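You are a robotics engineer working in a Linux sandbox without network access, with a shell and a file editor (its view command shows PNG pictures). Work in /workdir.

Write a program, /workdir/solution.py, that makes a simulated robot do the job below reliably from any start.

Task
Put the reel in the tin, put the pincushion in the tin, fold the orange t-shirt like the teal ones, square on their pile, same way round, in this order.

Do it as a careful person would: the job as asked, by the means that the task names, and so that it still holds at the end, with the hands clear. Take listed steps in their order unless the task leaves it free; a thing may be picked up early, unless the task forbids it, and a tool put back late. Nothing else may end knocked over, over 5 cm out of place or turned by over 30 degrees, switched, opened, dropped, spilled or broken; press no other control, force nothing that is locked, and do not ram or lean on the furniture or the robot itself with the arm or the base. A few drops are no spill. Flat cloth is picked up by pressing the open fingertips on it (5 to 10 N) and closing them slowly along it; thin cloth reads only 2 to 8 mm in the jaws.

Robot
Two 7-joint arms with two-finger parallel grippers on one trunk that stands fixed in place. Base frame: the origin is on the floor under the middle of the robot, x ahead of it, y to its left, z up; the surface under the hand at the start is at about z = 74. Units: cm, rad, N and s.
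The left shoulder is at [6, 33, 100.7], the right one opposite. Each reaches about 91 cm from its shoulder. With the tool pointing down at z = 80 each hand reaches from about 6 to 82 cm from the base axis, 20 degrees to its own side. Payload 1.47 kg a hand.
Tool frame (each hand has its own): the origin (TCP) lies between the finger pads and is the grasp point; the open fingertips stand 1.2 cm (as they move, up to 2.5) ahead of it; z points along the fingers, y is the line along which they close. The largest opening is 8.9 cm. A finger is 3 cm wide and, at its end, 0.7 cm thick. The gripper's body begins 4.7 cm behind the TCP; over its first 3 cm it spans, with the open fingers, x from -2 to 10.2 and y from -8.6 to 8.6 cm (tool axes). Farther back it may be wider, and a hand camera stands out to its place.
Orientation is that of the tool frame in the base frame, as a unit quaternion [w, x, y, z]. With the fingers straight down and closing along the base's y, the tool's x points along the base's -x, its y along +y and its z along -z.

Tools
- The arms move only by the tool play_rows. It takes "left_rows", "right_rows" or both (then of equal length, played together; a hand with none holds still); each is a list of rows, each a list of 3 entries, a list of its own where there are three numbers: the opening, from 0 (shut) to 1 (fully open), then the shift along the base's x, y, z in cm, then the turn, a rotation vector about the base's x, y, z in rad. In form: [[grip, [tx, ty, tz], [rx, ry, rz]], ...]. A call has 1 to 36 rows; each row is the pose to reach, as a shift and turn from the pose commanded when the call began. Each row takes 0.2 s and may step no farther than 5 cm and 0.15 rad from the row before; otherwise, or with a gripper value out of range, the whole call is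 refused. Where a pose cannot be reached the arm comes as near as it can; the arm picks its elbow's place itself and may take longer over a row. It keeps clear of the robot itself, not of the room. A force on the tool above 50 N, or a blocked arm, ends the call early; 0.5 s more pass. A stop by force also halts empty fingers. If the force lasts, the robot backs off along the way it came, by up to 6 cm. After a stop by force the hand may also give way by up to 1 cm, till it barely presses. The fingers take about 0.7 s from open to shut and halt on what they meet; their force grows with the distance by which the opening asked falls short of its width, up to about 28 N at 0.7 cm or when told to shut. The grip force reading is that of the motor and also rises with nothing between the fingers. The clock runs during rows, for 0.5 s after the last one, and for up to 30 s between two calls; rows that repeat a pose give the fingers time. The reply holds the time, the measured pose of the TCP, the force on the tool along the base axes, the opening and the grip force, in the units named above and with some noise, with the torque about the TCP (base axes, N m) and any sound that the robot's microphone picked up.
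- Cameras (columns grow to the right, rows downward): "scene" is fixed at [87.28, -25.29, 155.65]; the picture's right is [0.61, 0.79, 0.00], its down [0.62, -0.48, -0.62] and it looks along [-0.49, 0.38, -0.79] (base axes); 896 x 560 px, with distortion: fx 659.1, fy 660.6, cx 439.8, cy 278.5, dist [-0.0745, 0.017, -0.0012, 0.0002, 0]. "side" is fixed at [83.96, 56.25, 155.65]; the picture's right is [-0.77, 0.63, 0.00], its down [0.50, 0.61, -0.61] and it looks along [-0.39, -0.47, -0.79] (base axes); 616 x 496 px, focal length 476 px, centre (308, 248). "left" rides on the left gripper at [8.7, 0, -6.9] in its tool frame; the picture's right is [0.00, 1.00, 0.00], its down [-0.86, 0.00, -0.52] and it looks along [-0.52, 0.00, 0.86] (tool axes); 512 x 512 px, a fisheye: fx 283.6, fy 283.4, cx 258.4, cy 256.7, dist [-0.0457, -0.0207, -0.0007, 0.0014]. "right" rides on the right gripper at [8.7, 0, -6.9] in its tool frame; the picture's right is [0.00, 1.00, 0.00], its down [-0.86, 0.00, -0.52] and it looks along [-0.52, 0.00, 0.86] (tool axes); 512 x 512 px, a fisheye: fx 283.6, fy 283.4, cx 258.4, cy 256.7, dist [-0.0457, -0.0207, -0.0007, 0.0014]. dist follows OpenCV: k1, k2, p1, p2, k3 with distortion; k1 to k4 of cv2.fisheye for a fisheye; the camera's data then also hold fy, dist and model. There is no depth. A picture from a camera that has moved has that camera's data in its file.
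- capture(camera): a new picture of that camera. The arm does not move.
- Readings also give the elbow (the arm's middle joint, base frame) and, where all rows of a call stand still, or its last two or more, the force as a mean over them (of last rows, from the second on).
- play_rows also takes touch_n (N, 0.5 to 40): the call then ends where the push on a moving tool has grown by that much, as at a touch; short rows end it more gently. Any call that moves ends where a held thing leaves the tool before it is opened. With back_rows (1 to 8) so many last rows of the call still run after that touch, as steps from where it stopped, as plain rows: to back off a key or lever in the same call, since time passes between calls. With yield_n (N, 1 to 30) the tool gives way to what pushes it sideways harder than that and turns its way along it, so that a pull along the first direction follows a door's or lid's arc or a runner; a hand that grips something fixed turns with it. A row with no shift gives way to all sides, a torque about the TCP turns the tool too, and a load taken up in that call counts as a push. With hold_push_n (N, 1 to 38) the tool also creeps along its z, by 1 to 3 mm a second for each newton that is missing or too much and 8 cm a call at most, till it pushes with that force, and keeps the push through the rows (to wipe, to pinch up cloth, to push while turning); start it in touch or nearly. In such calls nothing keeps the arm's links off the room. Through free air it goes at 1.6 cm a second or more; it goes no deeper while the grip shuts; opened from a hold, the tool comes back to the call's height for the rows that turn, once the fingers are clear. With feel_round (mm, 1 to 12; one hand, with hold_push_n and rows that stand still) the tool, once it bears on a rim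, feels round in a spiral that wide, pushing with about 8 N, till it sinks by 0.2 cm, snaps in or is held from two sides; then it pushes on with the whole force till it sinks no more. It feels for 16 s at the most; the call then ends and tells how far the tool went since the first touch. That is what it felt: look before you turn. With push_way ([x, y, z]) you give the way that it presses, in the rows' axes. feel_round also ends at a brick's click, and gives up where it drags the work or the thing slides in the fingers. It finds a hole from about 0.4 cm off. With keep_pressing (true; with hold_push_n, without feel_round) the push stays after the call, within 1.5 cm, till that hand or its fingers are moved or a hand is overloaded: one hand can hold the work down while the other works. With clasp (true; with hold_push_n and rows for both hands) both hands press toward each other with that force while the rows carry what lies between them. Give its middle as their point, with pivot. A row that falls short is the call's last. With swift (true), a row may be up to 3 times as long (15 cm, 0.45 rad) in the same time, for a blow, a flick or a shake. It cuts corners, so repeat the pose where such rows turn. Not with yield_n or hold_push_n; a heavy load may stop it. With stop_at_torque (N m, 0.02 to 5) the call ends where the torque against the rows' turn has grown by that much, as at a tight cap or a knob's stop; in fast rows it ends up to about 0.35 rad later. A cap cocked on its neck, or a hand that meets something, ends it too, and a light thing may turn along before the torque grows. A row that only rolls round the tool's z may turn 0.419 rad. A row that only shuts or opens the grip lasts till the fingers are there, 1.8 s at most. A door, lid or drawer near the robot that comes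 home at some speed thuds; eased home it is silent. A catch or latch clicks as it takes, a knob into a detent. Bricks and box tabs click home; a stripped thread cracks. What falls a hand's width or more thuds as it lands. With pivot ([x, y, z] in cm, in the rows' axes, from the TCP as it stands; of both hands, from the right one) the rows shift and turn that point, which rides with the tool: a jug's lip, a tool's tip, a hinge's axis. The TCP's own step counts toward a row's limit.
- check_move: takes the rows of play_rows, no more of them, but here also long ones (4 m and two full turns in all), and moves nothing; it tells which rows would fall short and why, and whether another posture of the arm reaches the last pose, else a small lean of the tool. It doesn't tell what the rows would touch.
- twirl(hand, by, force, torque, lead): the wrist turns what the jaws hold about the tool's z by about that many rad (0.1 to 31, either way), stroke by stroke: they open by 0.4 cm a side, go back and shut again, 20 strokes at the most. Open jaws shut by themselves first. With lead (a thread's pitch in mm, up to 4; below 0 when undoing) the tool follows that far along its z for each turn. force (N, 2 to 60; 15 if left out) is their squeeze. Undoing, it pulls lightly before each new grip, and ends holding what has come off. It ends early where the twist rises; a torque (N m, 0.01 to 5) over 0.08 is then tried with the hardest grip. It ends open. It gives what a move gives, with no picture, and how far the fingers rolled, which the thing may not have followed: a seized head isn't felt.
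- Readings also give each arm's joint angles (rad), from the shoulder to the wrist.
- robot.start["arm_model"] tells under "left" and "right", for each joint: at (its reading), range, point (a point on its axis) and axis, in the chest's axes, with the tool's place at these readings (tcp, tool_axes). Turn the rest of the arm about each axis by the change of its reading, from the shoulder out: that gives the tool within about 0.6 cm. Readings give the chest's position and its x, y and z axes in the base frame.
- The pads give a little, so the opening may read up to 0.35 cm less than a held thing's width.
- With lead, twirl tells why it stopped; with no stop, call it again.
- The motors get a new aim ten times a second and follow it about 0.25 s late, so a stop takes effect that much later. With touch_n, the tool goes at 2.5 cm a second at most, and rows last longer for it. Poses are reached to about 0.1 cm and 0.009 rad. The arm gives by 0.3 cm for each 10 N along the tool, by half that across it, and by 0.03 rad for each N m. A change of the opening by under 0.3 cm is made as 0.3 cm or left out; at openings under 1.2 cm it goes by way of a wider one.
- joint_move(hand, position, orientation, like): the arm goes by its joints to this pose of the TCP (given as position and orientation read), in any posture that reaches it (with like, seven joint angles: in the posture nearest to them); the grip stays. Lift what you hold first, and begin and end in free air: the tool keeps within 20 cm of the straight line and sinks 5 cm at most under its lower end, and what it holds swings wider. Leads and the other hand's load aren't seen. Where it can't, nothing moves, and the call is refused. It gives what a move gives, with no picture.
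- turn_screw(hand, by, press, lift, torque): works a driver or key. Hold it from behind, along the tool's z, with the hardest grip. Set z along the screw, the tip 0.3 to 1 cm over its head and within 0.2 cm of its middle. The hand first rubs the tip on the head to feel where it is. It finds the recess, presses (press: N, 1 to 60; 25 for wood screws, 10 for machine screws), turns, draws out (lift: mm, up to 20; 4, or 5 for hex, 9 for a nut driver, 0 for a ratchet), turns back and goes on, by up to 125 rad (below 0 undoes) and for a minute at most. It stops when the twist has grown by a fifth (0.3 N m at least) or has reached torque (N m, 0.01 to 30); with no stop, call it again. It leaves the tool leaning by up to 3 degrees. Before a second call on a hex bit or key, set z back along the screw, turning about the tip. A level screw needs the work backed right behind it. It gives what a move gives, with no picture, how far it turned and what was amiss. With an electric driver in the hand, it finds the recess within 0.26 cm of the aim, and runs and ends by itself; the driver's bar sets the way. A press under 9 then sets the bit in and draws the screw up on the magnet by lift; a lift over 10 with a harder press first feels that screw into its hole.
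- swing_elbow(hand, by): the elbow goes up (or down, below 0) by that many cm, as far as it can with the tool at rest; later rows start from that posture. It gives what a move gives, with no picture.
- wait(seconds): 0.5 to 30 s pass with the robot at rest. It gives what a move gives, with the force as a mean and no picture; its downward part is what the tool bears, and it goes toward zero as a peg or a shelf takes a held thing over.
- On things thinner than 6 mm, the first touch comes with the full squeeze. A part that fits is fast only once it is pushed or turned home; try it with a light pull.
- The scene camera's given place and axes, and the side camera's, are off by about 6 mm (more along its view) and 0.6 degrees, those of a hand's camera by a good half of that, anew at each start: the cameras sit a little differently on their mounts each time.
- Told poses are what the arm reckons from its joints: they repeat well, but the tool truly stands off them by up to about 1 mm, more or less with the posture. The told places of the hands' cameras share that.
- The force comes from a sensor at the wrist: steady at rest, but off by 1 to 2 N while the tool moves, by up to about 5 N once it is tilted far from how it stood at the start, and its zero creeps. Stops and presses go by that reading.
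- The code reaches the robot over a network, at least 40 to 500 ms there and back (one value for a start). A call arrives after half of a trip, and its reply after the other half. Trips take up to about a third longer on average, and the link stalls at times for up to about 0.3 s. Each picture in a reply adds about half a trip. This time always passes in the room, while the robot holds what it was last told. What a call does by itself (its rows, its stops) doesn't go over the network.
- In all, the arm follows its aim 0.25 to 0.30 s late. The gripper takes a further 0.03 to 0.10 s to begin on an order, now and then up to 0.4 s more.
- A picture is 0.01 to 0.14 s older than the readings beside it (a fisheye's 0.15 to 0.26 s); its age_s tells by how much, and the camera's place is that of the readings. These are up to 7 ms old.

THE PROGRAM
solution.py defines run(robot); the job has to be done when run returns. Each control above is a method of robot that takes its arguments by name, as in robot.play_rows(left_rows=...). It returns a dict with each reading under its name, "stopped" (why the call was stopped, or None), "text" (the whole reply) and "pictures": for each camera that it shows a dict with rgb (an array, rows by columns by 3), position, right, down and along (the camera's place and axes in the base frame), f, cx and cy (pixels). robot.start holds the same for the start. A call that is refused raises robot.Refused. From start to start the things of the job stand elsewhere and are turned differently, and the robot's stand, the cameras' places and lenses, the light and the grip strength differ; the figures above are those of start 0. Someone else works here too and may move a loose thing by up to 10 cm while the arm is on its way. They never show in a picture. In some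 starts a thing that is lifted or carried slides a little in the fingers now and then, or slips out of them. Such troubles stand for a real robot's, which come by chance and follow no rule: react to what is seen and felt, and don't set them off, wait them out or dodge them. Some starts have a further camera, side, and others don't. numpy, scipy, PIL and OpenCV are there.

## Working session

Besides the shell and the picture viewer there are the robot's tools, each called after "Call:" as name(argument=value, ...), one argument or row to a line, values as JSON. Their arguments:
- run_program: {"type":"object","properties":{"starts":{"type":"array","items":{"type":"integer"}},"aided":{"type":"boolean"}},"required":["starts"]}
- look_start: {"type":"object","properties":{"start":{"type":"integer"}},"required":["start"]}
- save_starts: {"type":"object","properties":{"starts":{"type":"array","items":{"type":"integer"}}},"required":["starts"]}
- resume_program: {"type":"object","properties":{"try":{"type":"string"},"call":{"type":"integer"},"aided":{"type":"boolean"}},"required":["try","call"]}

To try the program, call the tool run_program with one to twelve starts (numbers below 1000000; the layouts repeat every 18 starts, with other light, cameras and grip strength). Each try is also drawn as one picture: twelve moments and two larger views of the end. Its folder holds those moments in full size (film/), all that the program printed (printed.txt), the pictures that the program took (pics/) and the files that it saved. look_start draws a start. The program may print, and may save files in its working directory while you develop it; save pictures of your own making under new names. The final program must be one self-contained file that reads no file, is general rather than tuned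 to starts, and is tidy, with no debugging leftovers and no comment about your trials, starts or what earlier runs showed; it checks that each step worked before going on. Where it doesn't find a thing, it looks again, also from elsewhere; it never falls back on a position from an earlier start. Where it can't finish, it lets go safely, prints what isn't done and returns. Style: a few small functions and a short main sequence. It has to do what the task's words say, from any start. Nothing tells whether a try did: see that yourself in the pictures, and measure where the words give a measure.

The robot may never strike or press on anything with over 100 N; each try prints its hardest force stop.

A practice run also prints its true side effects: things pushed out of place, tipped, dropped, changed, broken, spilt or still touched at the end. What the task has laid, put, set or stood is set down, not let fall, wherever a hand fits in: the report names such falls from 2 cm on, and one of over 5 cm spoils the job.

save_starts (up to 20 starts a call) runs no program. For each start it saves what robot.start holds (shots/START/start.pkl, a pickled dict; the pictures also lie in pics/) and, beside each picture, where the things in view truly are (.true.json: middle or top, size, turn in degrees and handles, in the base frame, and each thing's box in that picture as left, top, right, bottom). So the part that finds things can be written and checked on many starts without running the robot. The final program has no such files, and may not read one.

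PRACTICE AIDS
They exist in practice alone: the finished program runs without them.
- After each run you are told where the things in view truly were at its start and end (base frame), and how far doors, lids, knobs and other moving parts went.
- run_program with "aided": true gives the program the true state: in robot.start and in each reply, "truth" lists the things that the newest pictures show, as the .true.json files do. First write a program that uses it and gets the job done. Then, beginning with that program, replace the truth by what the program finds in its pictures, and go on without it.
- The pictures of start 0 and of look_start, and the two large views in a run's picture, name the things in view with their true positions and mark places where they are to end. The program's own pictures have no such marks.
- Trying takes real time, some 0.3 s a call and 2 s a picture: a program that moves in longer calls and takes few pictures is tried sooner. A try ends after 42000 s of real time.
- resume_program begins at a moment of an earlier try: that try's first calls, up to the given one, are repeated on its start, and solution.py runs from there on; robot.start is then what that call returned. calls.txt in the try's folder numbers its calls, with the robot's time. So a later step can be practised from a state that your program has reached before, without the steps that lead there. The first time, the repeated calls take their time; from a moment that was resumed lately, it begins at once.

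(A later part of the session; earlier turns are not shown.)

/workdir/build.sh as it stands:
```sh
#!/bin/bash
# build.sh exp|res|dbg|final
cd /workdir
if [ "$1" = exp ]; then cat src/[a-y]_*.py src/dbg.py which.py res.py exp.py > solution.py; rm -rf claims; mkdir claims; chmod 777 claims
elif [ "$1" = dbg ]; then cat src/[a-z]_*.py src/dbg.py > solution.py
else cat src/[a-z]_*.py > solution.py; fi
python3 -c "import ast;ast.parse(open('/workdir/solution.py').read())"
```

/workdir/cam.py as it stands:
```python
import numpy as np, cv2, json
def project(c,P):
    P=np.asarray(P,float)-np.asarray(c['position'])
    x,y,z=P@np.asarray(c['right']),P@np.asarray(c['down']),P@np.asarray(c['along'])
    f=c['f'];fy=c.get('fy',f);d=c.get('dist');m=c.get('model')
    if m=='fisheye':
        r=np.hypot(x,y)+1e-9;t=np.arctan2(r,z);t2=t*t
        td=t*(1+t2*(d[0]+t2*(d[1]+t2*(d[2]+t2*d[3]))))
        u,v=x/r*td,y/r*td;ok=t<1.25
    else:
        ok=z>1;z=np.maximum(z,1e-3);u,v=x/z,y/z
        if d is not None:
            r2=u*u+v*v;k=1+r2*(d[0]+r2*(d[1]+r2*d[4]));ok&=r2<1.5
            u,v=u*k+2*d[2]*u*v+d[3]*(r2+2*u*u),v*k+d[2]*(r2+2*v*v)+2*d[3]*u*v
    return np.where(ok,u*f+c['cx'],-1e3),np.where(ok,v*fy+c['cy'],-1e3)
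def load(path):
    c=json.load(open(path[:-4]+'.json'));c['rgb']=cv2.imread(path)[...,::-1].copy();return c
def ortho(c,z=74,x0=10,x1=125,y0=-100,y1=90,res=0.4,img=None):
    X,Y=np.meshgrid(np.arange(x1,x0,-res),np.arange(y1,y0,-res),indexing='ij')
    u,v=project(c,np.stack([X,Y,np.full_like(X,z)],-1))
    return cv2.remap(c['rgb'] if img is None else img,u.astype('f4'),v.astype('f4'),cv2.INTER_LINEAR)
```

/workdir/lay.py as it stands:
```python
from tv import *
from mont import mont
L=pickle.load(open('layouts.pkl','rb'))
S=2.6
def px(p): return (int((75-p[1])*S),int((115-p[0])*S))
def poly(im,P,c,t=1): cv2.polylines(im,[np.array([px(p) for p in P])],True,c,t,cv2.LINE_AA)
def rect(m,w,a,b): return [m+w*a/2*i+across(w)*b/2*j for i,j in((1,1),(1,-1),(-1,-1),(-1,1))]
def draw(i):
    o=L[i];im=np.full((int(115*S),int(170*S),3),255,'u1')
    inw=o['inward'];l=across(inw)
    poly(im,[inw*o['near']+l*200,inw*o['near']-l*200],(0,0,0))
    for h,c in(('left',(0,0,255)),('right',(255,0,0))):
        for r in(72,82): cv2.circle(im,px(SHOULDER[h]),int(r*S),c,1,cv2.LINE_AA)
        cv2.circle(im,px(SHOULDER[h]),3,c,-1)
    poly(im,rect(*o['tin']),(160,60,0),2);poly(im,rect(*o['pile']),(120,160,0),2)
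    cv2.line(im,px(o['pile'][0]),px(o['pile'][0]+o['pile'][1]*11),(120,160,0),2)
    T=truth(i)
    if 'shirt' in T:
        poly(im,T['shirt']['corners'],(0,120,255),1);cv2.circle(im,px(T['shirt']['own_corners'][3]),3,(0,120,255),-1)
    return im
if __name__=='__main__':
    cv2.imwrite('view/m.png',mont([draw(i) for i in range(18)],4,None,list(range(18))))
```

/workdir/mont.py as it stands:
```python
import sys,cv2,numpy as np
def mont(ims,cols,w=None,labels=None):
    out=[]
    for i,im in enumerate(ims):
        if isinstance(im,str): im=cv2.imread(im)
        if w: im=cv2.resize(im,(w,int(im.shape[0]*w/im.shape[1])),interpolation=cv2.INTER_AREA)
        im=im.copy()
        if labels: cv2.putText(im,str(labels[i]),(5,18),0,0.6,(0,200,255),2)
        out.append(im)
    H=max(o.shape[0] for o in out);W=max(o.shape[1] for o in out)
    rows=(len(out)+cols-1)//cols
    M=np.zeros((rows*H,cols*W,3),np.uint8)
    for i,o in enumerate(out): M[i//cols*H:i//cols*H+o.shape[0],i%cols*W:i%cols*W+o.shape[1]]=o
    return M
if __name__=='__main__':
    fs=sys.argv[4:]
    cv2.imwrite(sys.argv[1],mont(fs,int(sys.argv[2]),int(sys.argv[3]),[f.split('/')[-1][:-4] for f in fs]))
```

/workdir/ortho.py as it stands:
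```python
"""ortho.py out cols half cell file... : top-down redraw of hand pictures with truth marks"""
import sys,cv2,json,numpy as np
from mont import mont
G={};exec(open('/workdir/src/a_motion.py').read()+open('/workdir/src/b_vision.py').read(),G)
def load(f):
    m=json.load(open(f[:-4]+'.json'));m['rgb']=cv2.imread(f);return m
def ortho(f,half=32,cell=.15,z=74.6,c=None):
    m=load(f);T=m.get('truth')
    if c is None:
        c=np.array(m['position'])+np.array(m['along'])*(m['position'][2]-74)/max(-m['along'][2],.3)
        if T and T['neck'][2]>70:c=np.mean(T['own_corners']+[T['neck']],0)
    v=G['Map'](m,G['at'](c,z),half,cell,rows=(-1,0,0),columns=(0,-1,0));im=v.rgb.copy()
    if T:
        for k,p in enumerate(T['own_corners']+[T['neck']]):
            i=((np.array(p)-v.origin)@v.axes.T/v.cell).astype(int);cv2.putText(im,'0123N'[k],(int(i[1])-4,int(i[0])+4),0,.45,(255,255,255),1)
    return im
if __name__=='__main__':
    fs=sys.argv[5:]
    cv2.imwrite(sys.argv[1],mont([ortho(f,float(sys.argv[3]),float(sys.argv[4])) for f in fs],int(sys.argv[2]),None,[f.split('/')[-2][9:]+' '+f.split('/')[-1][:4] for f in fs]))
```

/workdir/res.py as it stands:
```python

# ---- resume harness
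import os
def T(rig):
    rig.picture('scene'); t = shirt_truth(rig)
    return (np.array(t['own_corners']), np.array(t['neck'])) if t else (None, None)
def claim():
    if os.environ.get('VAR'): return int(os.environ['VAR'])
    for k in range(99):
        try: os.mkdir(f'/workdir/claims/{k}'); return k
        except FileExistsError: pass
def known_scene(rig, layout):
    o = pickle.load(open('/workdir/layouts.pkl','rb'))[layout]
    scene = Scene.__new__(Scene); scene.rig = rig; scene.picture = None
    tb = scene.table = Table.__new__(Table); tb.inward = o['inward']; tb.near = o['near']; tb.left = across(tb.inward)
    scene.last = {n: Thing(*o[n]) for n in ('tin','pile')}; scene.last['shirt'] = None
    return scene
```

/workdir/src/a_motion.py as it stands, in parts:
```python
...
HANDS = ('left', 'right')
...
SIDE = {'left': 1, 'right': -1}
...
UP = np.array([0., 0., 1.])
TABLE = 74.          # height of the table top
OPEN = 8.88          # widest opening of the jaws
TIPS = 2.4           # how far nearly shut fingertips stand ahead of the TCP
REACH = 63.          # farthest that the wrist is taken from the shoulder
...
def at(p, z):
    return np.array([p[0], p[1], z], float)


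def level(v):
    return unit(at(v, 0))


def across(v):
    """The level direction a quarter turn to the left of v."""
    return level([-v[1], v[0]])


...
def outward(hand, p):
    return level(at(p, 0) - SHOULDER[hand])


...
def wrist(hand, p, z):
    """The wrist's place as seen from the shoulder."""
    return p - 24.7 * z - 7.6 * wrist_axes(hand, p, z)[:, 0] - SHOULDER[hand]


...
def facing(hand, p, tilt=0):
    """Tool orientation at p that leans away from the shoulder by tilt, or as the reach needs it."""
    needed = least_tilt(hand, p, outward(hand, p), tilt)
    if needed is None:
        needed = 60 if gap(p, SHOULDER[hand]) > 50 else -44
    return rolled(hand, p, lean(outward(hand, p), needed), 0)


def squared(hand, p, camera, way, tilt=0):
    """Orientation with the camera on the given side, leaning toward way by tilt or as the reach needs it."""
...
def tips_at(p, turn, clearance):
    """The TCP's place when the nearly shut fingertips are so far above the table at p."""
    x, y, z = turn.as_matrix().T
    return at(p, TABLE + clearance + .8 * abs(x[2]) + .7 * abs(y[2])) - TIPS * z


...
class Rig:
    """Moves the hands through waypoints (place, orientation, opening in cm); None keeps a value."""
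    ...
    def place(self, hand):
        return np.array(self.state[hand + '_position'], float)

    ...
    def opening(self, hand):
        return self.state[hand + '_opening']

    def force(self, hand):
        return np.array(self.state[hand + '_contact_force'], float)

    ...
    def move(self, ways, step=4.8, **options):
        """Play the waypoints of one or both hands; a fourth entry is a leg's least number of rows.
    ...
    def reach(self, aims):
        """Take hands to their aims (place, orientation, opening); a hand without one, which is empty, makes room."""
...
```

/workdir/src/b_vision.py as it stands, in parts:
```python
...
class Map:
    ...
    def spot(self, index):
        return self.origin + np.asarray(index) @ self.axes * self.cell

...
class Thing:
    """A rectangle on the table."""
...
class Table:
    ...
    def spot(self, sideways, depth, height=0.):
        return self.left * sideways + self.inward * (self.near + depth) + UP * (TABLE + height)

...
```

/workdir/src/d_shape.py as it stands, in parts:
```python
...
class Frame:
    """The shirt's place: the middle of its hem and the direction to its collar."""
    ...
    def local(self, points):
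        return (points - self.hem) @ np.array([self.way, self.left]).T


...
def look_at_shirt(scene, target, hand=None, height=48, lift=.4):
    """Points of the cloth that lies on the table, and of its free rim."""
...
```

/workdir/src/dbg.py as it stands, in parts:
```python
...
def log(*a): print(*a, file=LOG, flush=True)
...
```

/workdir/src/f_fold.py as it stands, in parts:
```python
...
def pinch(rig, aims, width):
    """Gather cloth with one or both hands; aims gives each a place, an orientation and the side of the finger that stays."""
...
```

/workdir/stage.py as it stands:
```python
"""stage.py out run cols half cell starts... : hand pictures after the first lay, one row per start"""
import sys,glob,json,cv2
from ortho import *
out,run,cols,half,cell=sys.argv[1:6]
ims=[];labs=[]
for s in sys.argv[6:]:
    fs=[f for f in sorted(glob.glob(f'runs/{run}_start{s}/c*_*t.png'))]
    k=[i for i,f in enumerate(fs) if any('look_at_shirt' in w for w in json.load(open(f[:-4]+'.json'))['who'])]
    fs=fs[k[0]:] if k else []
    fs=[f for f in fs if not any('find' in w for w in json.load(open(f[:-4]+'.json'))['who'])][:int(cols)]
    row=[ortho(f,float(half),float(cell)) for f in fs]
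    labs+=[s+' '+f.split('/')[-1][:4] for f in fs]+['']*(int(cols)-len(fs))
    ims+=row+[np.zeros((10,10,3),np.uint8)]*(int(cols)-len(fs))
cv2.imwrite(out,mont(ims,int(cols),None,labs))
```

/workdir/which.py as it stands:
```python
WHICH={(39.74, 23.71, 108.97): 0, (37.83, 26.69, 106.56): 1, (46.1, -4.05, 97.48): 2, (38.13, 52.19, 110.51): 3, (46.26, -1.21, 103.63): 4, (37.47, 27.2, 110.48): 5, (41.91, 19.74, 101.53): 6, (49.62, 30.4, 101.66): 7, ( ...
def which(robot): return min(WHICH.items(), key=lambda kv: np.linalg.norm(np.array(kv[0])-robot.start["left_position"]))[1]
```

```bash
cd /workdir && python3 lay.py; python3 - <<'E'
import pickle,numpy as np
L=pickle.load(open('/workdir/layouts.pkl','rb'))
for i in range(18):
    o=L[i];inw=o['inward'];left=np.array([-inw[1],inw[0],0])
    f=lambda p:(round(float(p@left)),round(float(p@inw-o['near'])))
    pm,pw=o['pile'][:2];R=np.array([6,-33,0]);Ls=np.array([6,33,0])
    pl=np.array([-pw[1],pw[0],0])
    d=lambda p,s:round(float(np.hypot(*(p-s)[:2])))
    print(i,'ang',round(np.degrees(np.arctan2(inw[1],inw[0]))),'near',o['near'],'tin',f(o['tin'][0]),'pile',f(pm),'rel',round(np.degrees(np.arctan2(pw@left,pw@inw))),'R: c',d(pm,R),'rmid',d(pm-9.5*pl,R),'lmid',d(pm+9.5*pl,R),'stage',d(pm+24*pl,R),f(pm+24*pl),'az',round(np.degrees(np.arctan2((pm-R)@pl,(pm-R)@pw))))
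E
```

```text
0 ang 0 near 41.75 tin (35, 16) pile (-37, 36) rel 34 R: c 72 rmid 78 lmid 67 stage 60 (-18, 22) az -38
1 ang 0 near 41.75 tin (43, 18) pile (-35, 34) rel 26 R: c 71 rmid 75 lmid 67 stage 63 (-13, 24) az -27
2 ang -42 near 47.25 tin (37, 22) pile (-27, 36) rel -33 R: c 57 rmid 53 lmid 61 stage 71 (-7, 49) az 26
3 ang 1 near 41.75 tin (59, 23) pile (-2, 32) rel 19 R: c 75 rmid 74 lmid 76 stage 81 (21, 24) az 6
4 ang -44 near 51.75 tin (39, 14) pile (-26, 37) rel -26 R: c 62 rmid 59 lmid 66 stage 74 (-4, 47) az 21
5 ang 0 near 46.75 tin (34, 23) pile (-22, 33) rel 11 R: c 75 rmid 76 lmid 75 stage 78 (2, 29) az -2
6 ang 0 near 42.25 tin (16, 11) pile (-36, 35) rel -11 R: c 72 rmid 71 lmid 74 stage 79 (-13, 40) az 8
7 ang 0 near 42.25 tin (47, 13) pile (-17, 27) rel -20 R: c 65 rmid 60 lmid 71 stage 81 (6, 35) az 35
8 ang 1 near 46.75 tin (57, 15) pile (-4, 30) rel 33 R: c 77 rmid 79 lmid 76 stage 76 (16, 17) az -11
9 ang 0 near 42.25 tin (25, 34) pile (-42, 22) rel 24 R: c 59 rmid 65 lmid 54 stage 50 (-20, 12) az -33
10 ang 0 near 47.75 tin (53, 18) pile (-21, 28) rel -5 R: c 70 rmid 69 lmid 73 stage 80 (3, 30) az 15
11 ang -42 near 46.25 tin (31, 22) pile (-29, 31) rel -11 R: c 51 rmid 52 lmid 52 stage 57 (-6, 35) az 1
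12 ang 0 near 42.25 tin (36, 18) pile (-31, 32) rel 29 R: c 69 rmid 73 lmid 65 stage 62 (-10, 21) az -27
13 ang 0 near 41.75 tin (57, 19) pile (-27, 19) rel 10 R: c 55 rmid 57 lmid 56 stage 59 (-3, 15) az -4
14 ang 0 near 42.25 tin (51, 18) pile (-4, 29) rel 4 R: c 71 rmid 68 lmid 75 stage 82 (20, 27) az 20
15 ang 0 near 46.75 tin (36, 29) pile (-27, 20) rel 34 R: c 61 rmid 66 lmid 57 stage 54 (-7, 6) az -28
16 ang 0 near 42.25 tin (29, 23) pile (-38, 35) rel -15 R: c 71 rmid 70 lmid 74 stage 79 (-15, 41) az 10
17 ang 0 near 42.25 tin (31, 28) pile (-32, 23) rel 0 R: c 59 rmid 60 lmid 60 stage 64 (-8, 22) az 1
```

View /workdir/view/m.png

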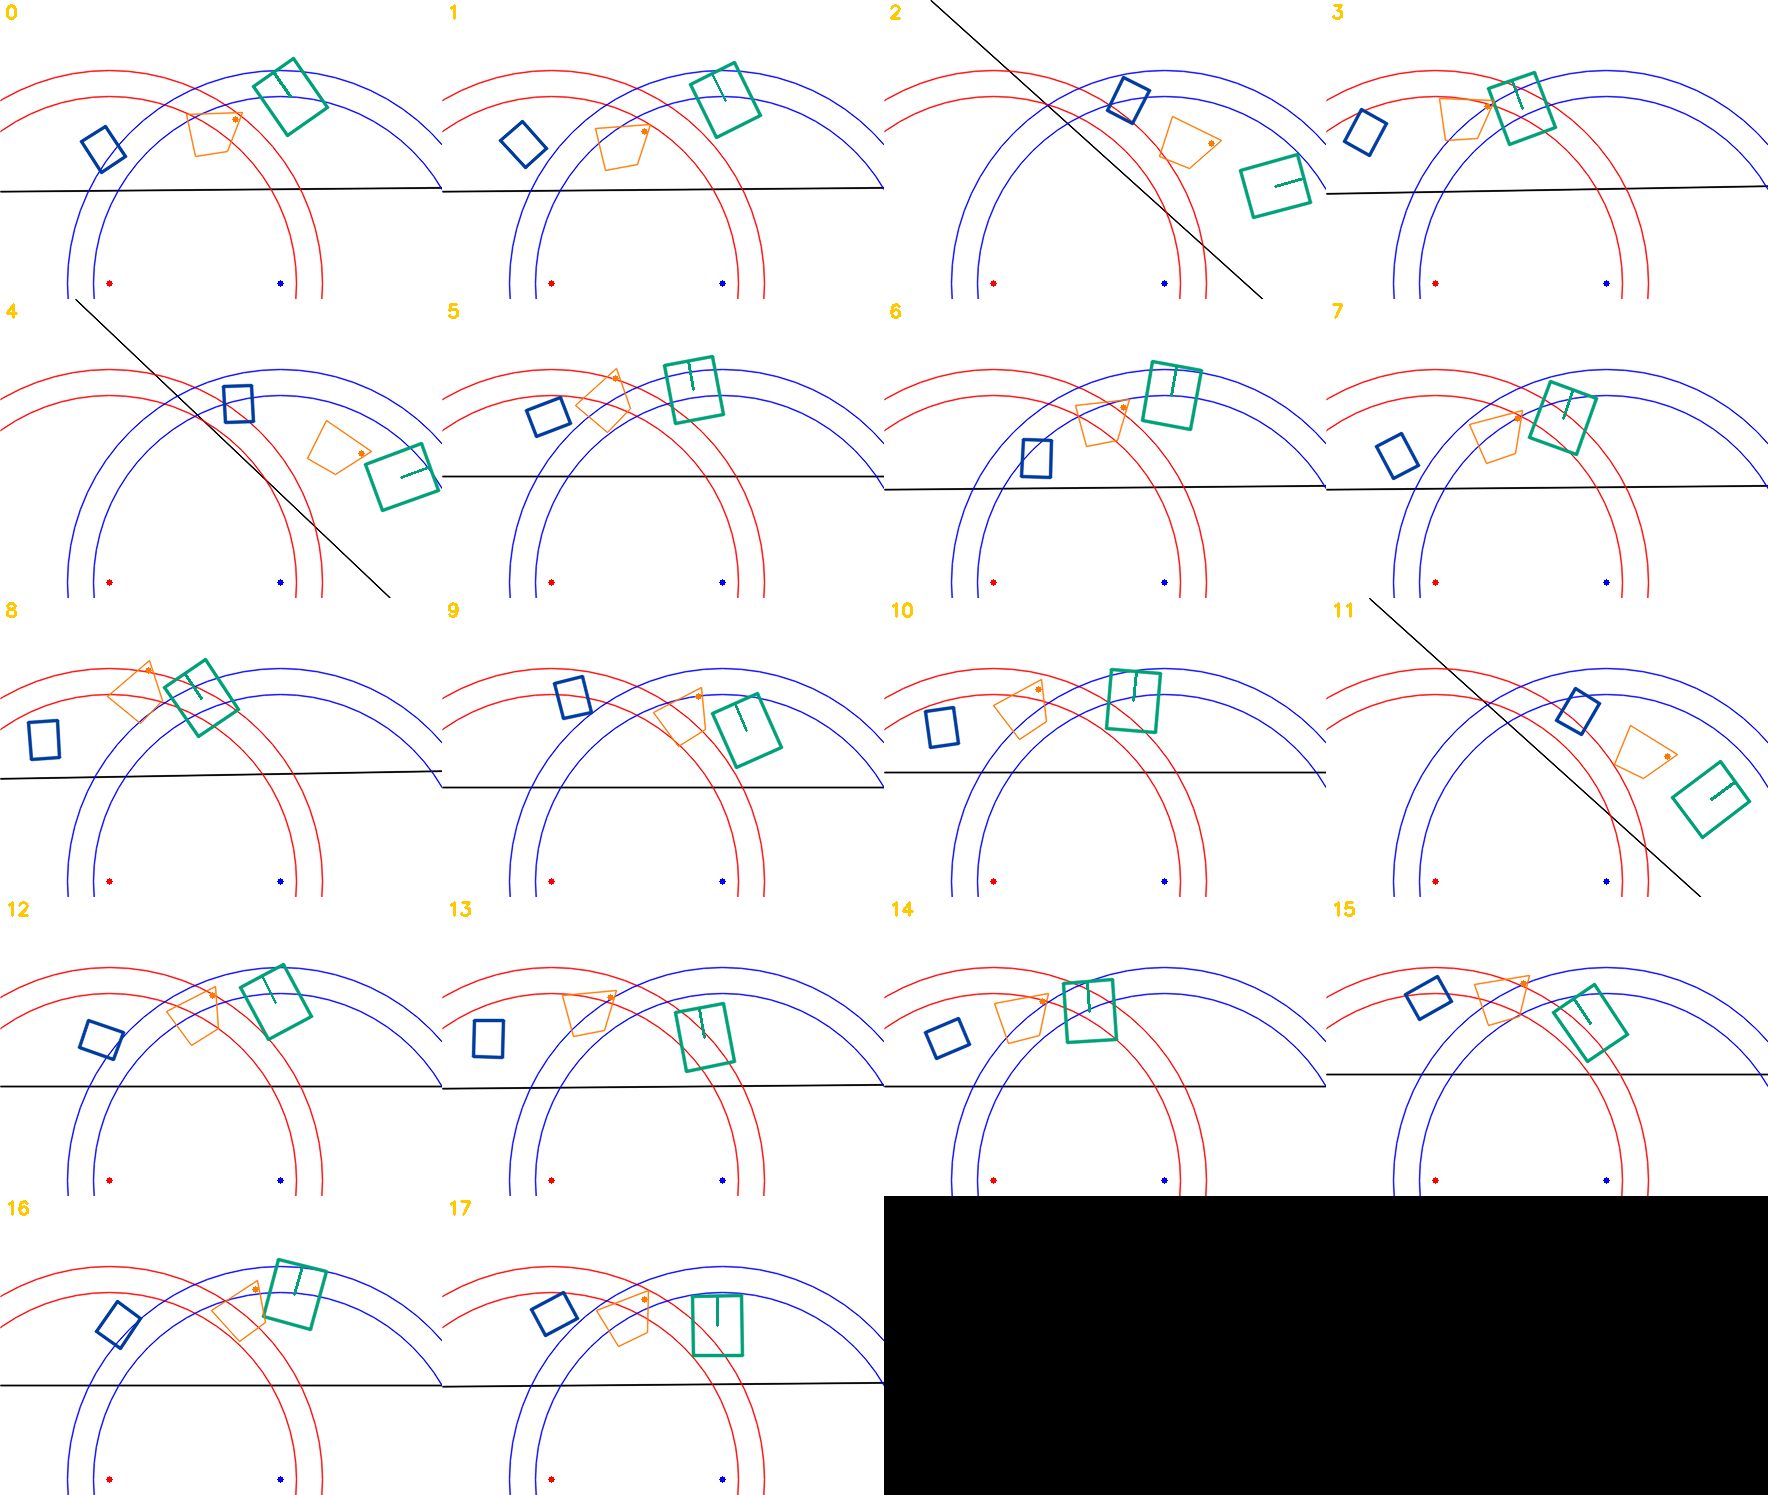

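```bash
cd /workdir && for s in 0 1 2 4 5 7 8 11 12 14 15 16; do echo "$s $(grep -E '^(HANG|WRONG|GRAB)' runs/009_start$s/log.txt | tr '\n' ' ' | sed 's/corners//; s/, /,/g' | cut -c1-250)"; done; python3 - <<'E'
import glob,json,cv2,numpy as np
from mont import mont
from cam import project
ims=[];labs=[]
for s in (0,12,1,7,2,4):
    fs=[f for f in sorted(glob.glob(f'runs/009_start{s}/c*_right.png')) if 'lowest_tip' in json.load(open(f[:-4]+'.json'))['who'][0]][:2]
    for f in fs:
        m=json.load(open(f[:-4]+'.json'));im=cv2.imread(f);m['rgb']=im
        if m['truth']:
            u,v=project(m,np.array(m['truth']['own_corners']))
            for k in range(4): cv2.putText(im,str(k),(int(u[k]),int(v[k])),0,.6,(0,255,0),2);cv2.circle(im,(int(u[k]),int(v[k])),3,(255,0,0),-1)
        ims.append(im[0:340,86:426]);labs.append(f'{s}')
cv2.imwrite('view/a.png',mont(ims,6,310,labs))
E
```

```text
0 HANG tip [ -4.5  -0.6 -39.4]  [[4.1,7.9,-25.5],[2.7,-3.7,-41.1],[-3.8,0.1,-40.6],[1.5,3.5,-1.5]] neck [ -2.1   8.1 -19.3] GRAB 0.32 [16.4  7.6  2.2 37.3] 
1 HANG tip [ -3.2  -3.5 -39.2]  [[-0.0,9.0,-26.1],[9.7,0.7,-41.2],[-2.8,-0.1,-41.2],[1.6,4.2,-1.9]] neck [ -0.7   9.6 -18.9] WRONG TIP GRAB 0.31 [16.3 10.7  0.9 38.6] 
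2 HANG tip [  2.6  -1.7 -41.1]  [[-3.6,2.6,-26.8],[7.7,8.3,-42.6],[5.1,-1.9,-43.7],[1.9,4.6,-2.6]] neck [ -2.8   2.8 -22.7] WRONG TIP GRAB 0.24 [18.8  9.5  1.7 40.8] 
4 HANG tip [  6.3  -0.8 -47.1]  [[-5.1,3.3,-27.1],[7.3,7.0,-43.4],[3.9,-1.7,-44.1],[1.1,5.3,-3.5]] neck [ -3.4   3.2 -23. ] WRONG TIP GRAB 0.24 [19.1  8.9  1.5 40.3] 
5 HANG tip [ -5.   -4.2 -38.4]  [[0.4,10.5,-23.3],[6.0,-3.0,-39.0],[-5.0,-2.1,-39.3],[1.7,3.8,-1.6]] neck [ -0.8   7.1 -18.8] GRAB 0.35 [19.8 10.1  2.1 36.8] 
7 HANG tip [ -4.9  -2.8 -40.4]  [[0.7,9.1,-26.7],[8.0,-0.6,-42.1],[-4.1,0.5,-41.9],[1.7,4.0,-2.0]] neck [  0.1  10.  -19.6] WRONG TIP GRAB 0.31 [16.8 11.6  1.1 39.2] 
8 HANG tip [ -4.   -0.5 -38.7]  [[1.6,7.5,-24.9],[4.2,-2.7,-40.1],[-3.7,0.2,-40.1],[1.8,3.4,-1.2]] neck [ -2.5   8.  -18.9] GRAB 0.33 [15.2  8.4  2.4 36.9] 
11 HANG tip [  2.3  -2.3 -39.5]  [[-4.8,4.9,-27.1],[9.6,6.9,-43.2],[3.0,-1.3,-42.3],[1.4,4.9,-2.4]] neck [ -3.6   5.3 -21. ] GRAB 0.25 [14.7 11.6  3.8 36.7] 
12 HANG tip [  1.7  -3.3 -42.7]  [[-3.9,8.2,-25.5],[9.0,3.4,-41.2],[0.7,-3.0,-41.9],[1.6,4.3,-2.3]] neck [ -2.6   5.3 -21.1] GRAB 0.36 [20.6  9.4  1.2 40. ] 
14 HANG tip [  2.9  -2.8 -41.9]  [[-4.7,6.9,-25.8],[9.0,3.5,-41.6],[3.3,-2.8,-42.3],[1.4,4.9,-2.7]] neck [ -2.3   4.2 -21.8] GRAB 0.31 [19.7  7.5  2.2 38.9] 
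15 HANG tip [ -5.1  -2.  -38.8]  [[0.8,8.6,-23.8],[5.8,-3.3,-39.4],[-4.9,0.1,-40.6],[2.1,3.2,-1.1]] neck [ -0.1   8.4 -19.7] GRAB 0.4 [17.8 10.   3.5 37.4] 
16 HANG tip [ -1.4  -3.2 -38.1]  [[-2.8,10.1,-24.9],[8.3,-0.9,-39.9],[-0.1,-3.4,-39.1],[1.0,5.4,-2.2]] neck [ -2.3   7.7 -18. ] GRAB 0.23 [17.2  9.   2.2 35.6] 
```

View /workdir/view/a.png

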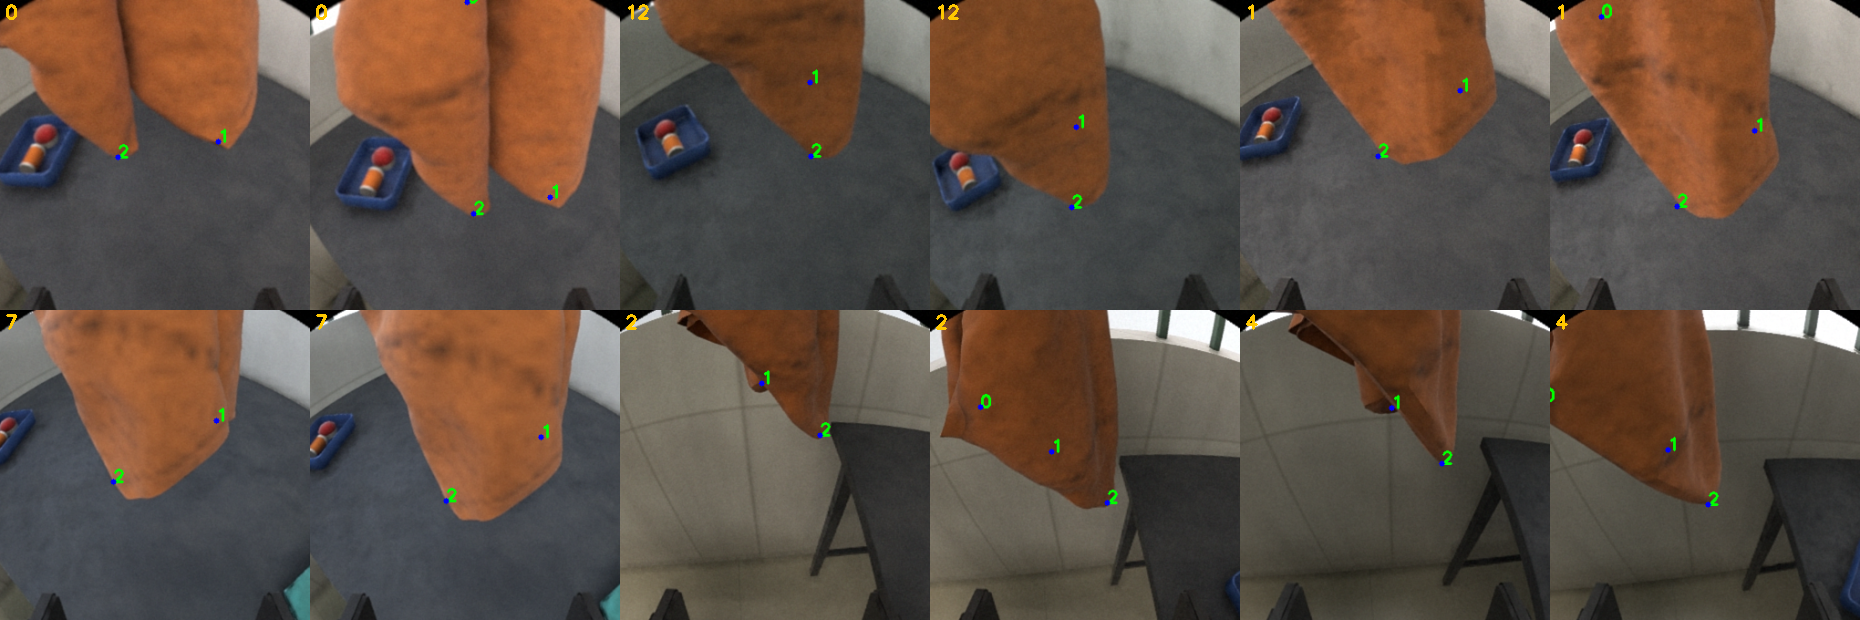

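```bash
cd /workdir && python3 stage.py view/a.png 009 4 38 0.24 2 11 7 12; for s in 2 11 8 7 12; do echo "$s $(grep -E '^(lane|span|LAID|pull|FLAT)' runs/009_start$s/log.txt | tr '\n' ' ' | sed 's/corners//; s/, /,/g' | cut -c1-420)"; done
```

```text
2 lane [ 68.3 -54.7  74. ] span 45.14297067508214 far 23.0 LAID [[23.9,-19.9],[20.7,9.6],[28.8,23.5],[30.8,-21.2]] neck [37.6  0.4] 75.6 seen [[23.5,-18.3],[20.9,9.5]] pull to 19.0 span 24.3256144484252 FLAT [ 4.4 -1.3] 0.28  [[-0.6,-13.6],[0.3,15.2],[36.7,10.8],[31.9,-23.4]] neck [39.7 -0.1] res [0.5 1.5 2. ] 
11 lane [ 64.3 -58.3  74. ] span 40.78910045235147 far 23.0 LAID [[22.7,-18.9],[18.5,11.8],[33.7,22.7],[32.1,-19.7]] neck [40.2 -0.4] 74.2 seen [[20.6,-16.6],[18.2,0.6]] pull to 19.0 span 26.4 FLAT [ 4.6 -0.8] 0.35  [[0.8,-14.9],[1.0,15.5],[37.2,12.5],[31.0,-21.5]] neck [40.   0.6] res [0.3 1.2 2.1] 
8 lane [86.5 29.4 74. ] span 39.21244380264041 far 31 LAID [[17.4,-20.9],[12.4,8.1],[33.3,22.3],[32.5,-16.6]] neck [33.9 -0.1] 74.6 seen [[16.6,-21.6],[11.0,8.4]] pull to 29.0 span 26.4 FLAT [2.3 1.1] -0.19  [[1.2,-15.2],[2.2,15.1],[35.3,22.0],[36.0,-13.6]] neck [39.2  1.3] res [0.5 1.2 3.2] 
7 lane [82.1 16.  74. ] span 42.63972919712945 far 31 LAID [[16.8,-20.0],[13.2,9.3],[32.6,22.2],[31.6,-19.4]] neck [35.1 -1. ] 74.2 seen [[16.0,-20.5],[12.1,9.9]] pull to 38.0 span 26.4 FLAT [-0.1 -0.2] -0.01  [[1.0,-15.1],[1.4,14.8],[33.9,24.7],[35.2,-21.5]] neck [42.3  0.9] res [0.4 1.3 1.9] 
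12 lane [82.2  3.9 74. ] span 43.90547793774711 far 31 LAID [[18.6,-20.1],[15.2,10.3],[32.7,21.8],[31.4,-20.6]] neck [36.1 -0.4] 74.2 seen [[18.4,-19.2],[15.2,9.6]] pull to 38.0 span 25.377233611050062 FLAT [-0.1 -0.3] 0.0  [[0.4,-14.6],[0.3,14.5],[31.5,22.3],[30.5,-19.8]] neck [42.1 -0.4] res [0.4 1.1 1.9] 
```

View /workdir/view/a.png

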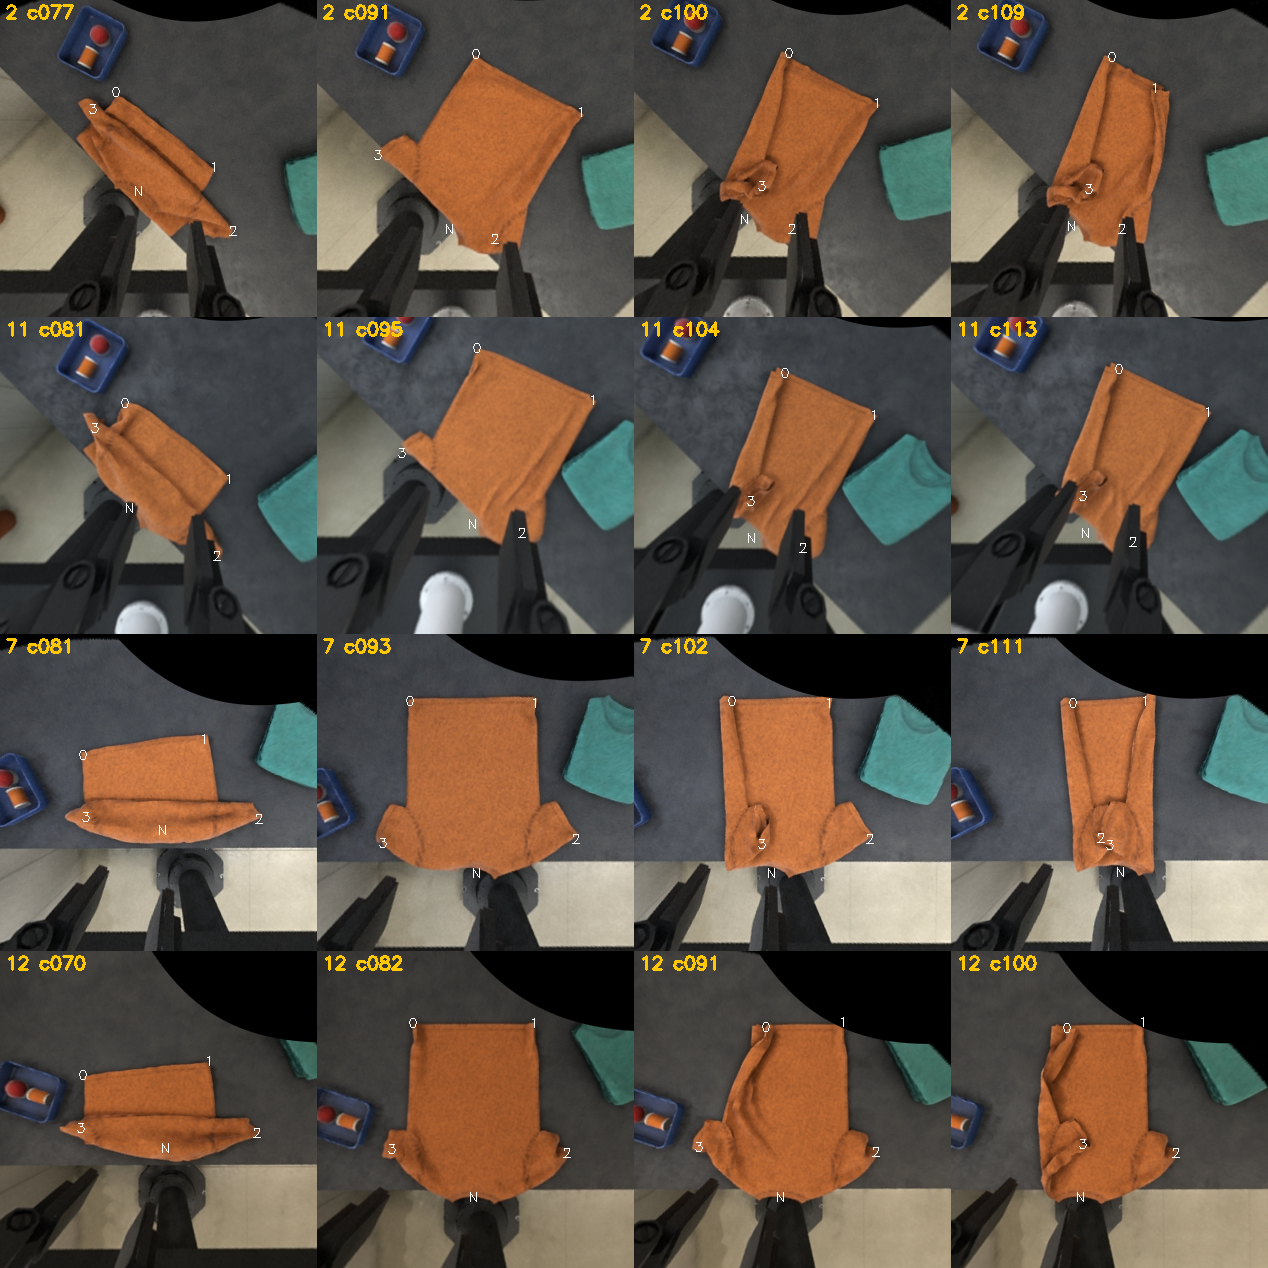

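```bash
cd /workdir
cp exp.py old/exp012.py; cat > exp.py <<'E'
def run(robot):
    rig = Rig(robot); k = claim(); log('variant', k, time.time()); print(k, time.strftime('%X'))
    scene = known_scene(rig, 7); scene.last['tin'].middle = np.array([56.4, 51.4, 75.7])
    try: job(rig, scene, k)
    except Failed as e: print(e)
    print(time.strftime('%X'))
def slanted(hand, p, camera, scoop=0):
    """camera side given; scoop>0 leans toward across(camera)"""
    camera = level(camera); side = across(camera)
    for a, b in sorted(product(range(-45, 46, 3), range(-42, 71, 3)), key=lambda t: 2.5*abs(t[0]-scoop)+abs(t[1])):
        turn = Rot.from_rotvec(camera*np.radians(a)) * Rot.from_rotvec(side*-np.radians(b)) * Rot.from_matrix(np.stack([camera, -side, -UP], 1))
        w = wrist(hand, p, turn.apply(UP))
        if 28 < np.linalg.norm(w) < REACH and w @ outward(hand, p) > 22: return turn
def slide(rig, h, p, camera, q, camera2, force=5., n=4):
    def pose(t, dz=0):
        ang = np.arctan2(across(camera)@camera2, camera@camera2)*t; x = p+(q-p)*t
        R = slanted(h, at(x, TABLE+3), Rot.from_rotvec(UP*ang).apply(camera))
        return tips_at(x, R, .3+dz) + R.apply(UP)*1.2, R, None
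    low, R, _ = pose(0)
    rig.reach({h: (low+6*UP, R, OPEN)}); f0 = rig.force(h)[2]
    rig.move({h: (low+2.2*UP, None, None)}); rig.move({h: (low-1*UP, None, None)}, step=.5, touch_n=force*.6)
    dz = rig.place(h)[2] - (force - (rig.force(h)[2]-f0))/22 - low[2]; log('slide dz', dz, rig.force(h))
    rig.move({h: [pose(t, dz) for t in np.linspace(0, 1, n+1)]}, step=2.); log('slide end', rig.force(h))
    rig.move({h: (rig.place(h)+6*UP, None, None)})
def fold_across(rig, scene, frame, q):
    d = -frame.way; g = 3.; top = q[:,0].max(); fold = top-23.6
    sides = {h: -SIDE[h]*6.8 for h in HANDS}
    a = {h: q[abs(q[:,1]-s) < 1.][:,0].max()-g for h, s in sides.items()}; pull = 14
    def turn_at(h, p): return squared(h, p, scene.table.left*SIDE[h] - d*(scene.table.left@d)*SIDE[h], outward(h,p)) or facing(h,p)
    start = {h: frame.spot(a[h], s) for h, s in sides.items()}; log('grip at', a, 'fold', fold)
    ok = pinch(rig, {h: (p, turn_at(h, p+5*UP), d) for h, p in start.items()}, g+1.8); log('cross', ok, [rig.opening(h) for h in sides])
    W = {}
    for h, s in sides.items():
        p0, p1 = frame.spot(a[h]+pull, s), frame.spot(2*fold-a[h]+1.2+pull, s); H = 9
        p0 = p0+d*2.5; path = [(start[h], 2), (p0, 9), (p0+(p1-p0)*.25, 13), (p0+(p1-p0)*.7, H), (p1, 2.6)]
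        W[h] = [(lambda R: (tips_at(p, R, c), R, None))(turn_at(h, at(p, TABLE+c+TIPS))) for p, c in path]
    rig.move(W, step=3.2)
    rig.move({h: [(None,None,3.), (w[-1][0]+d*4.5-UP*.4,None,None,3), (w[-1][0]+d*5+UP*9,None,None)] for h, w in W.items()}, step=3.6)
    return frame.spot(fold+pull-11, 0), d
def bundle(rig, scene, target, way, hand, lift=1.2, tag='BUNDLE'):
    cloth, rim = look_at_shirt(scene, target, hand, 36, lift); T(rig)
    (x, y), (a, b), ang = cv2.minAreaRect(cloth[:, :2].astype('f4'))
    axes = [np.array([np.cos(t), np.sin(t), 0]) for t in np.radians(ang+np.arange(4)*90)]; way = max(axes, key=lambda w: w@way)
    q = Frame(at((x, y), TABLE), way).local(cloth); B = Thing(at((x, y), TABLE), way, np.ptp(q[:,0]), np.ptp(q[:,1]))
    log(tag, B.middle.round(1), way.round(2), 'size', round(B.length,1), round(B.width,1), 'fill', round(len(cloth)*.04/B.length/B.width, 2))
    return B, cloth
def pile_truth(rig): log('teal', [(np.round(t['centre'][:2],1).tolist(), t.get('turn', t.get('yaw'))) for t in rig.state['truth'] if 'teal' in t['name']])
def transfer(rig, scene, B, cloth):
    pile = scene.last['pile']; g = 3.3; F = Frame(B.middle, B.way); P = Frame(pile.middle, pile.way); q = F.local(cloth); h = 'right'
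    mid = q[abs(q[:,0]) < 2][:,1]; y0, y1 = mid.min(), mid.max(); w = y1-y0; Lb = w-g
    def pose(p, c, frame, scoop=15):
        R = slanted(h, at(p, TABLE+c+TIPS), frame.way, scoop); return tips_at(p, R, c), R, None
    p = F.spot(0, y0+g); R = pose(p, 3, F)[1]; width = g+2.2
    low = tips_at(p, R, -.05+width/2*abs(R.apply([0,1,0])[2])); start = low-F.left*width/2
    rig.reach({h: (start+5*UP, R, width)}); f0 = rig.force(h)[2]; rig.move({h: (start, None, None, 3)})
    z = rig.place(h)[2] - np.clip((7 - rig.force(h)[2] + f0) / 22, -.6, .4); log('press', rig.force(h), z-start[2])
    rig.move({h: [(at(start, z), None, None), (at(low, z), None, 0, 4)]}); log('bundle grip', rig.opening(h), rig.force(h), w); T(rig)
    def over(u, c): return pose(P.spot(0, w/2-u), c, P)
    for leg in [[(-8, 5), (-3, 10.5), (3, 11)], [(Lb-3.2, 11)], [(Lb-1, 8.5), (Lb, 5.4)]]:
        rig.move({h: [over(*x) for x in leg]}, step=2.8); T(rig); pile_truth(rig); log('o', rig.opening(h))
    end = over(Lb, 5.4)[0]
    rig.move({h: [(None,None,3.), (end-P.left*4.5+UP*.7,None,None,3), (end-P.left*5+UP*10,None,None)]}, step=3.6)
    B, cloth = bundle(rig, scene, pile.middle, pile.way, 'right', 5.5, 'END'); log('pile', pile.middle.round(1), pile.way.round(2)); pile_truth(rig)
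def job(rig, scene, k):
    frame = Frame((82.1, 16.5), (-1, -.04, 0)); h = 'left'
    # brush the left flap
    cam = -frame.way; pose = lambda s, c: (lambda R: (tips_at(frame.spot(3, s), R, c), R, None))(slanted(h, frame.spot(3, s)+4*UP, cam))
    rig.reach({h: (*pose(-13.5, 5)[:2], 0.)}); rig.move({h: [pose(-13.5, .75), pose(-4, .75), pose(-4, 6)]}, step=2); T(rig)
    # pinch the right flap
    p = frame.spot(2.5, 9.3); ok = pinch(rig, {h: (p, slanted(h, p+4*UP, cam), 0*UP)}, 2.6); log('flap', rig.opening(h))
    rig.move({h: [pose(9, 2.5), pose(5, 1.8), (None, None, 2.5), pose(3.5, 1.6), pose(3.5, 7)]}, step=2)
    cloth, rim = look_at_shirt(scene, frame.spot(14, 0), h, 38); oc, nk = T(rig); q = frame.local(cloth)
    log('STRIP', [np.round([q[abs(q[:,0]-a) < 1][:,1].min(), q[abs(q[:,0]-a) < 1][:,1].max()], 1).tolist() for a in (3, 12, 20, 28)], frame.local(oc).round(1).tolist())
    slide(rig, h, frame.spot(12, 0), cam, frame.spot(6, 0), cam, 4., 1)
    frame = Frame((87.2, 16.8), (-1, -.03, 0)); q = np.array([(42.8, -6.8), (43.8, 6.8)])
    mid, way = fold_across(rig, scene, frame, q)
    B, cloth = bundle(rig, scene, mid, way, 'right'); pile = scene.last['pile']
    goal = pile.middle+across(pile.way)*29; log('goal', goal.round(1), pile.way.round(2))
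    slide(rig, 'left', B.middle, B.way, at(goal, TABLE), pile.way)
    B, cloth = bundle(rig, scene, goal, pile.way, 'right')
    transfer(rig, scene, B, cloth)
E
./build.sh exp; python3 dryres.py 7 "[((60,16),(1,0),44,20),((66,16),(1,0),22,20),((79,11),(.94,-.34),22,20),((69,-16),(.94,-.34),22,20)]" 0 2>&1 | tail -30
```

```text
0 07:35:00
Traceback (most recent call last):
  File "/workdir/dryres.py", line 17, in <module>
    G['look_at_shirt']=look;G['run'](R);G['LOG'].flush();prev=''
                            ~~~~~~~~^^^
  File "solution.py", line 970, in run
    try: job(rig, scene, k)
         ~~~^^^^^^^^^^^^^^^
  File "solution.py", line 1039, in job
    log('STRIP', [np.round([q[abs(q[:,0]-a) < 1][:,1].min(), q[abs(q[:,0]-a) < 1][:,1].max()], 1).tolist() for a in (3, 12, 20, 28)], frame.local(oc).round(1).tolist())
                                                                                                                                      ~~~~~~~~~~~^^^^
  File "solution.py", line 661, in local
    return (points - self.hem) @ np.array([self.way, self.left]).T
            ~~~~~~~^~~~~~~~~~
TypeError: unsupported operand type(s) for -: 'NoneType' and 'float'
```

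```bash
cd /workdir && sed -i 's/, frame.local(oc).round(1).tolist())$/, oc is None or frame.local(oc).round(1).tolist())/' exp.py && ./build.sh exp; python3 dryres.py 7 "[((60,16),(1,0),44,20),((66,16),(1,0),22,20),((79,11),(.94,-.34),22,20),((69,-16),(.94,-.34),22,20)]" 0 2>&1 | tail -30
```

```text
0 07:35:11
07:35:13
variant 0 1798616111.8677895
flap 0.3
STRIP [[-10.0, 10.5], [-10.4, 10.1], [-10.7, 9.8], [-11.0, 9.5]] True
slide dz -1.1818186485607356 [0. 0. 0.]
slide end [0. 0. 0.]
grip at {'left': np.float64(39.8), 'right': np.float64(40.8)} fold 20.199999999999996
#16 play_ 26 ['pinch:890', 'fold_across:997'] t=32.1 r=0 L[44. ['!! arms 2']
#17 play_ 3 ['pinch:892', 'fold_across:997'] t=33.2 r=0 L[44.8 ['!! arms 3']
#18 play_ 4 ['pinch:897', 'fold_across:997'] t=34.5 r=0 L[47.2 ['!! arms 3']
cross True [0.3, 0.3]
#19 play_ 20 ['fold_across:1003', 'job:1042'] t=39.0 r=0 L[71. ['!! arms 2']
BUNDLE [66.1 16.1 74. ] [1. 0. 0.] size 22.2 20.0 fill 1.01
goal [79.  11.1 77.1] [ 0.94 -0.34  0.  ]
slide dz -1.2272783149266644 [0. 0. 0.]
slide end [0. 0. 0.]
BUNDLE [79.1 11.1 74. ] [ 0.94 -0.34  0.  ] size 22.2 20.3 fill 0.99
press [0. 0. 0.] -0.3181829184509013
bundle grip 0.3 [0. 0. 0.] 20.21410222208899
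teal []
o 0.3
teal []
o 0.3
teal []
o 0.3
END [ 69.1 -15.9  74. ] [ 0.94 -0.34  0.  ] size 19.5 17.8 fill 0.99
pile [ 69.1 -16.2  77.1] [ 0.94 -0.34  0.  ]
teal []
t 78
```

```bash
cd /workdir && ./build.sh exp
```

```text
(no output)
```

Call:
resume_program(
  try="009_start7",
  call=110,
  aided=true,
)

```text
start 7: the program ran to its end; ended at 280 s after 47 calls; force stops 0; side effects: none; picture: runs/013_start7/film.png
truly, at the start (base frame, cm): reel middle [51.0, 28.7, 75.5], turned 43.0 degrees; mending tin top [54.7, 47.5, 74.4], turned -63.0 degrees; pincushion middle [48.4, -28.3, 75.6], turned -25.0 degrees; orange t-shirt middle [62.7, 9.2, 76.6], its own corners (two of the hem, then the upper outer ends) [[64.4, 8.4, 74.1], [61.3, 14.3, 74.1], [59.2, 18.0, 74.5], [68.9, 1.5, 74.1]], the middle of its top edge [63.2, 20.7, 74.1], 24% lying open; tin middle [54.7, 47.5, 75.7], turned -63.0 degrees; folded teal t-shirt middle [69.1, -16.2, 77.1], turned -110.0 degrees; folded teal t-shirt middle [69.6, -16.9, 75.0], turned -113.0 degrees
truly, at the end (base frame, cm): reel middle [54.7, 49.9, 75.9], turned -63.0 degrees; mending tin top [56.4, 51.4, 74.4], turned -63.0 degrees; pincushion middle [59.1, 53.2, 76.0], turned 58.0 degrees; orange t-shirt middle [67.1, -12.5, 78.7], its own corners (two of the hem, then the upper outer ends) [[81.8, -9.8, 78.1], [76.8, -20.8, 79.6], [63.4, -8.7, 78.7], [67.1, -10.6, 79.8]], the middle of its top edge [75.7, -14.5, 78.7], 29% lying open; folded teal t-shirt middle [68.8, -17.5, 77.1], turned -106.0 degrees; folded teal t-shirt middle [69.5, -17.4, 75.0], turned -112.0 degrees
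0 07:37:03
08:03:58
```

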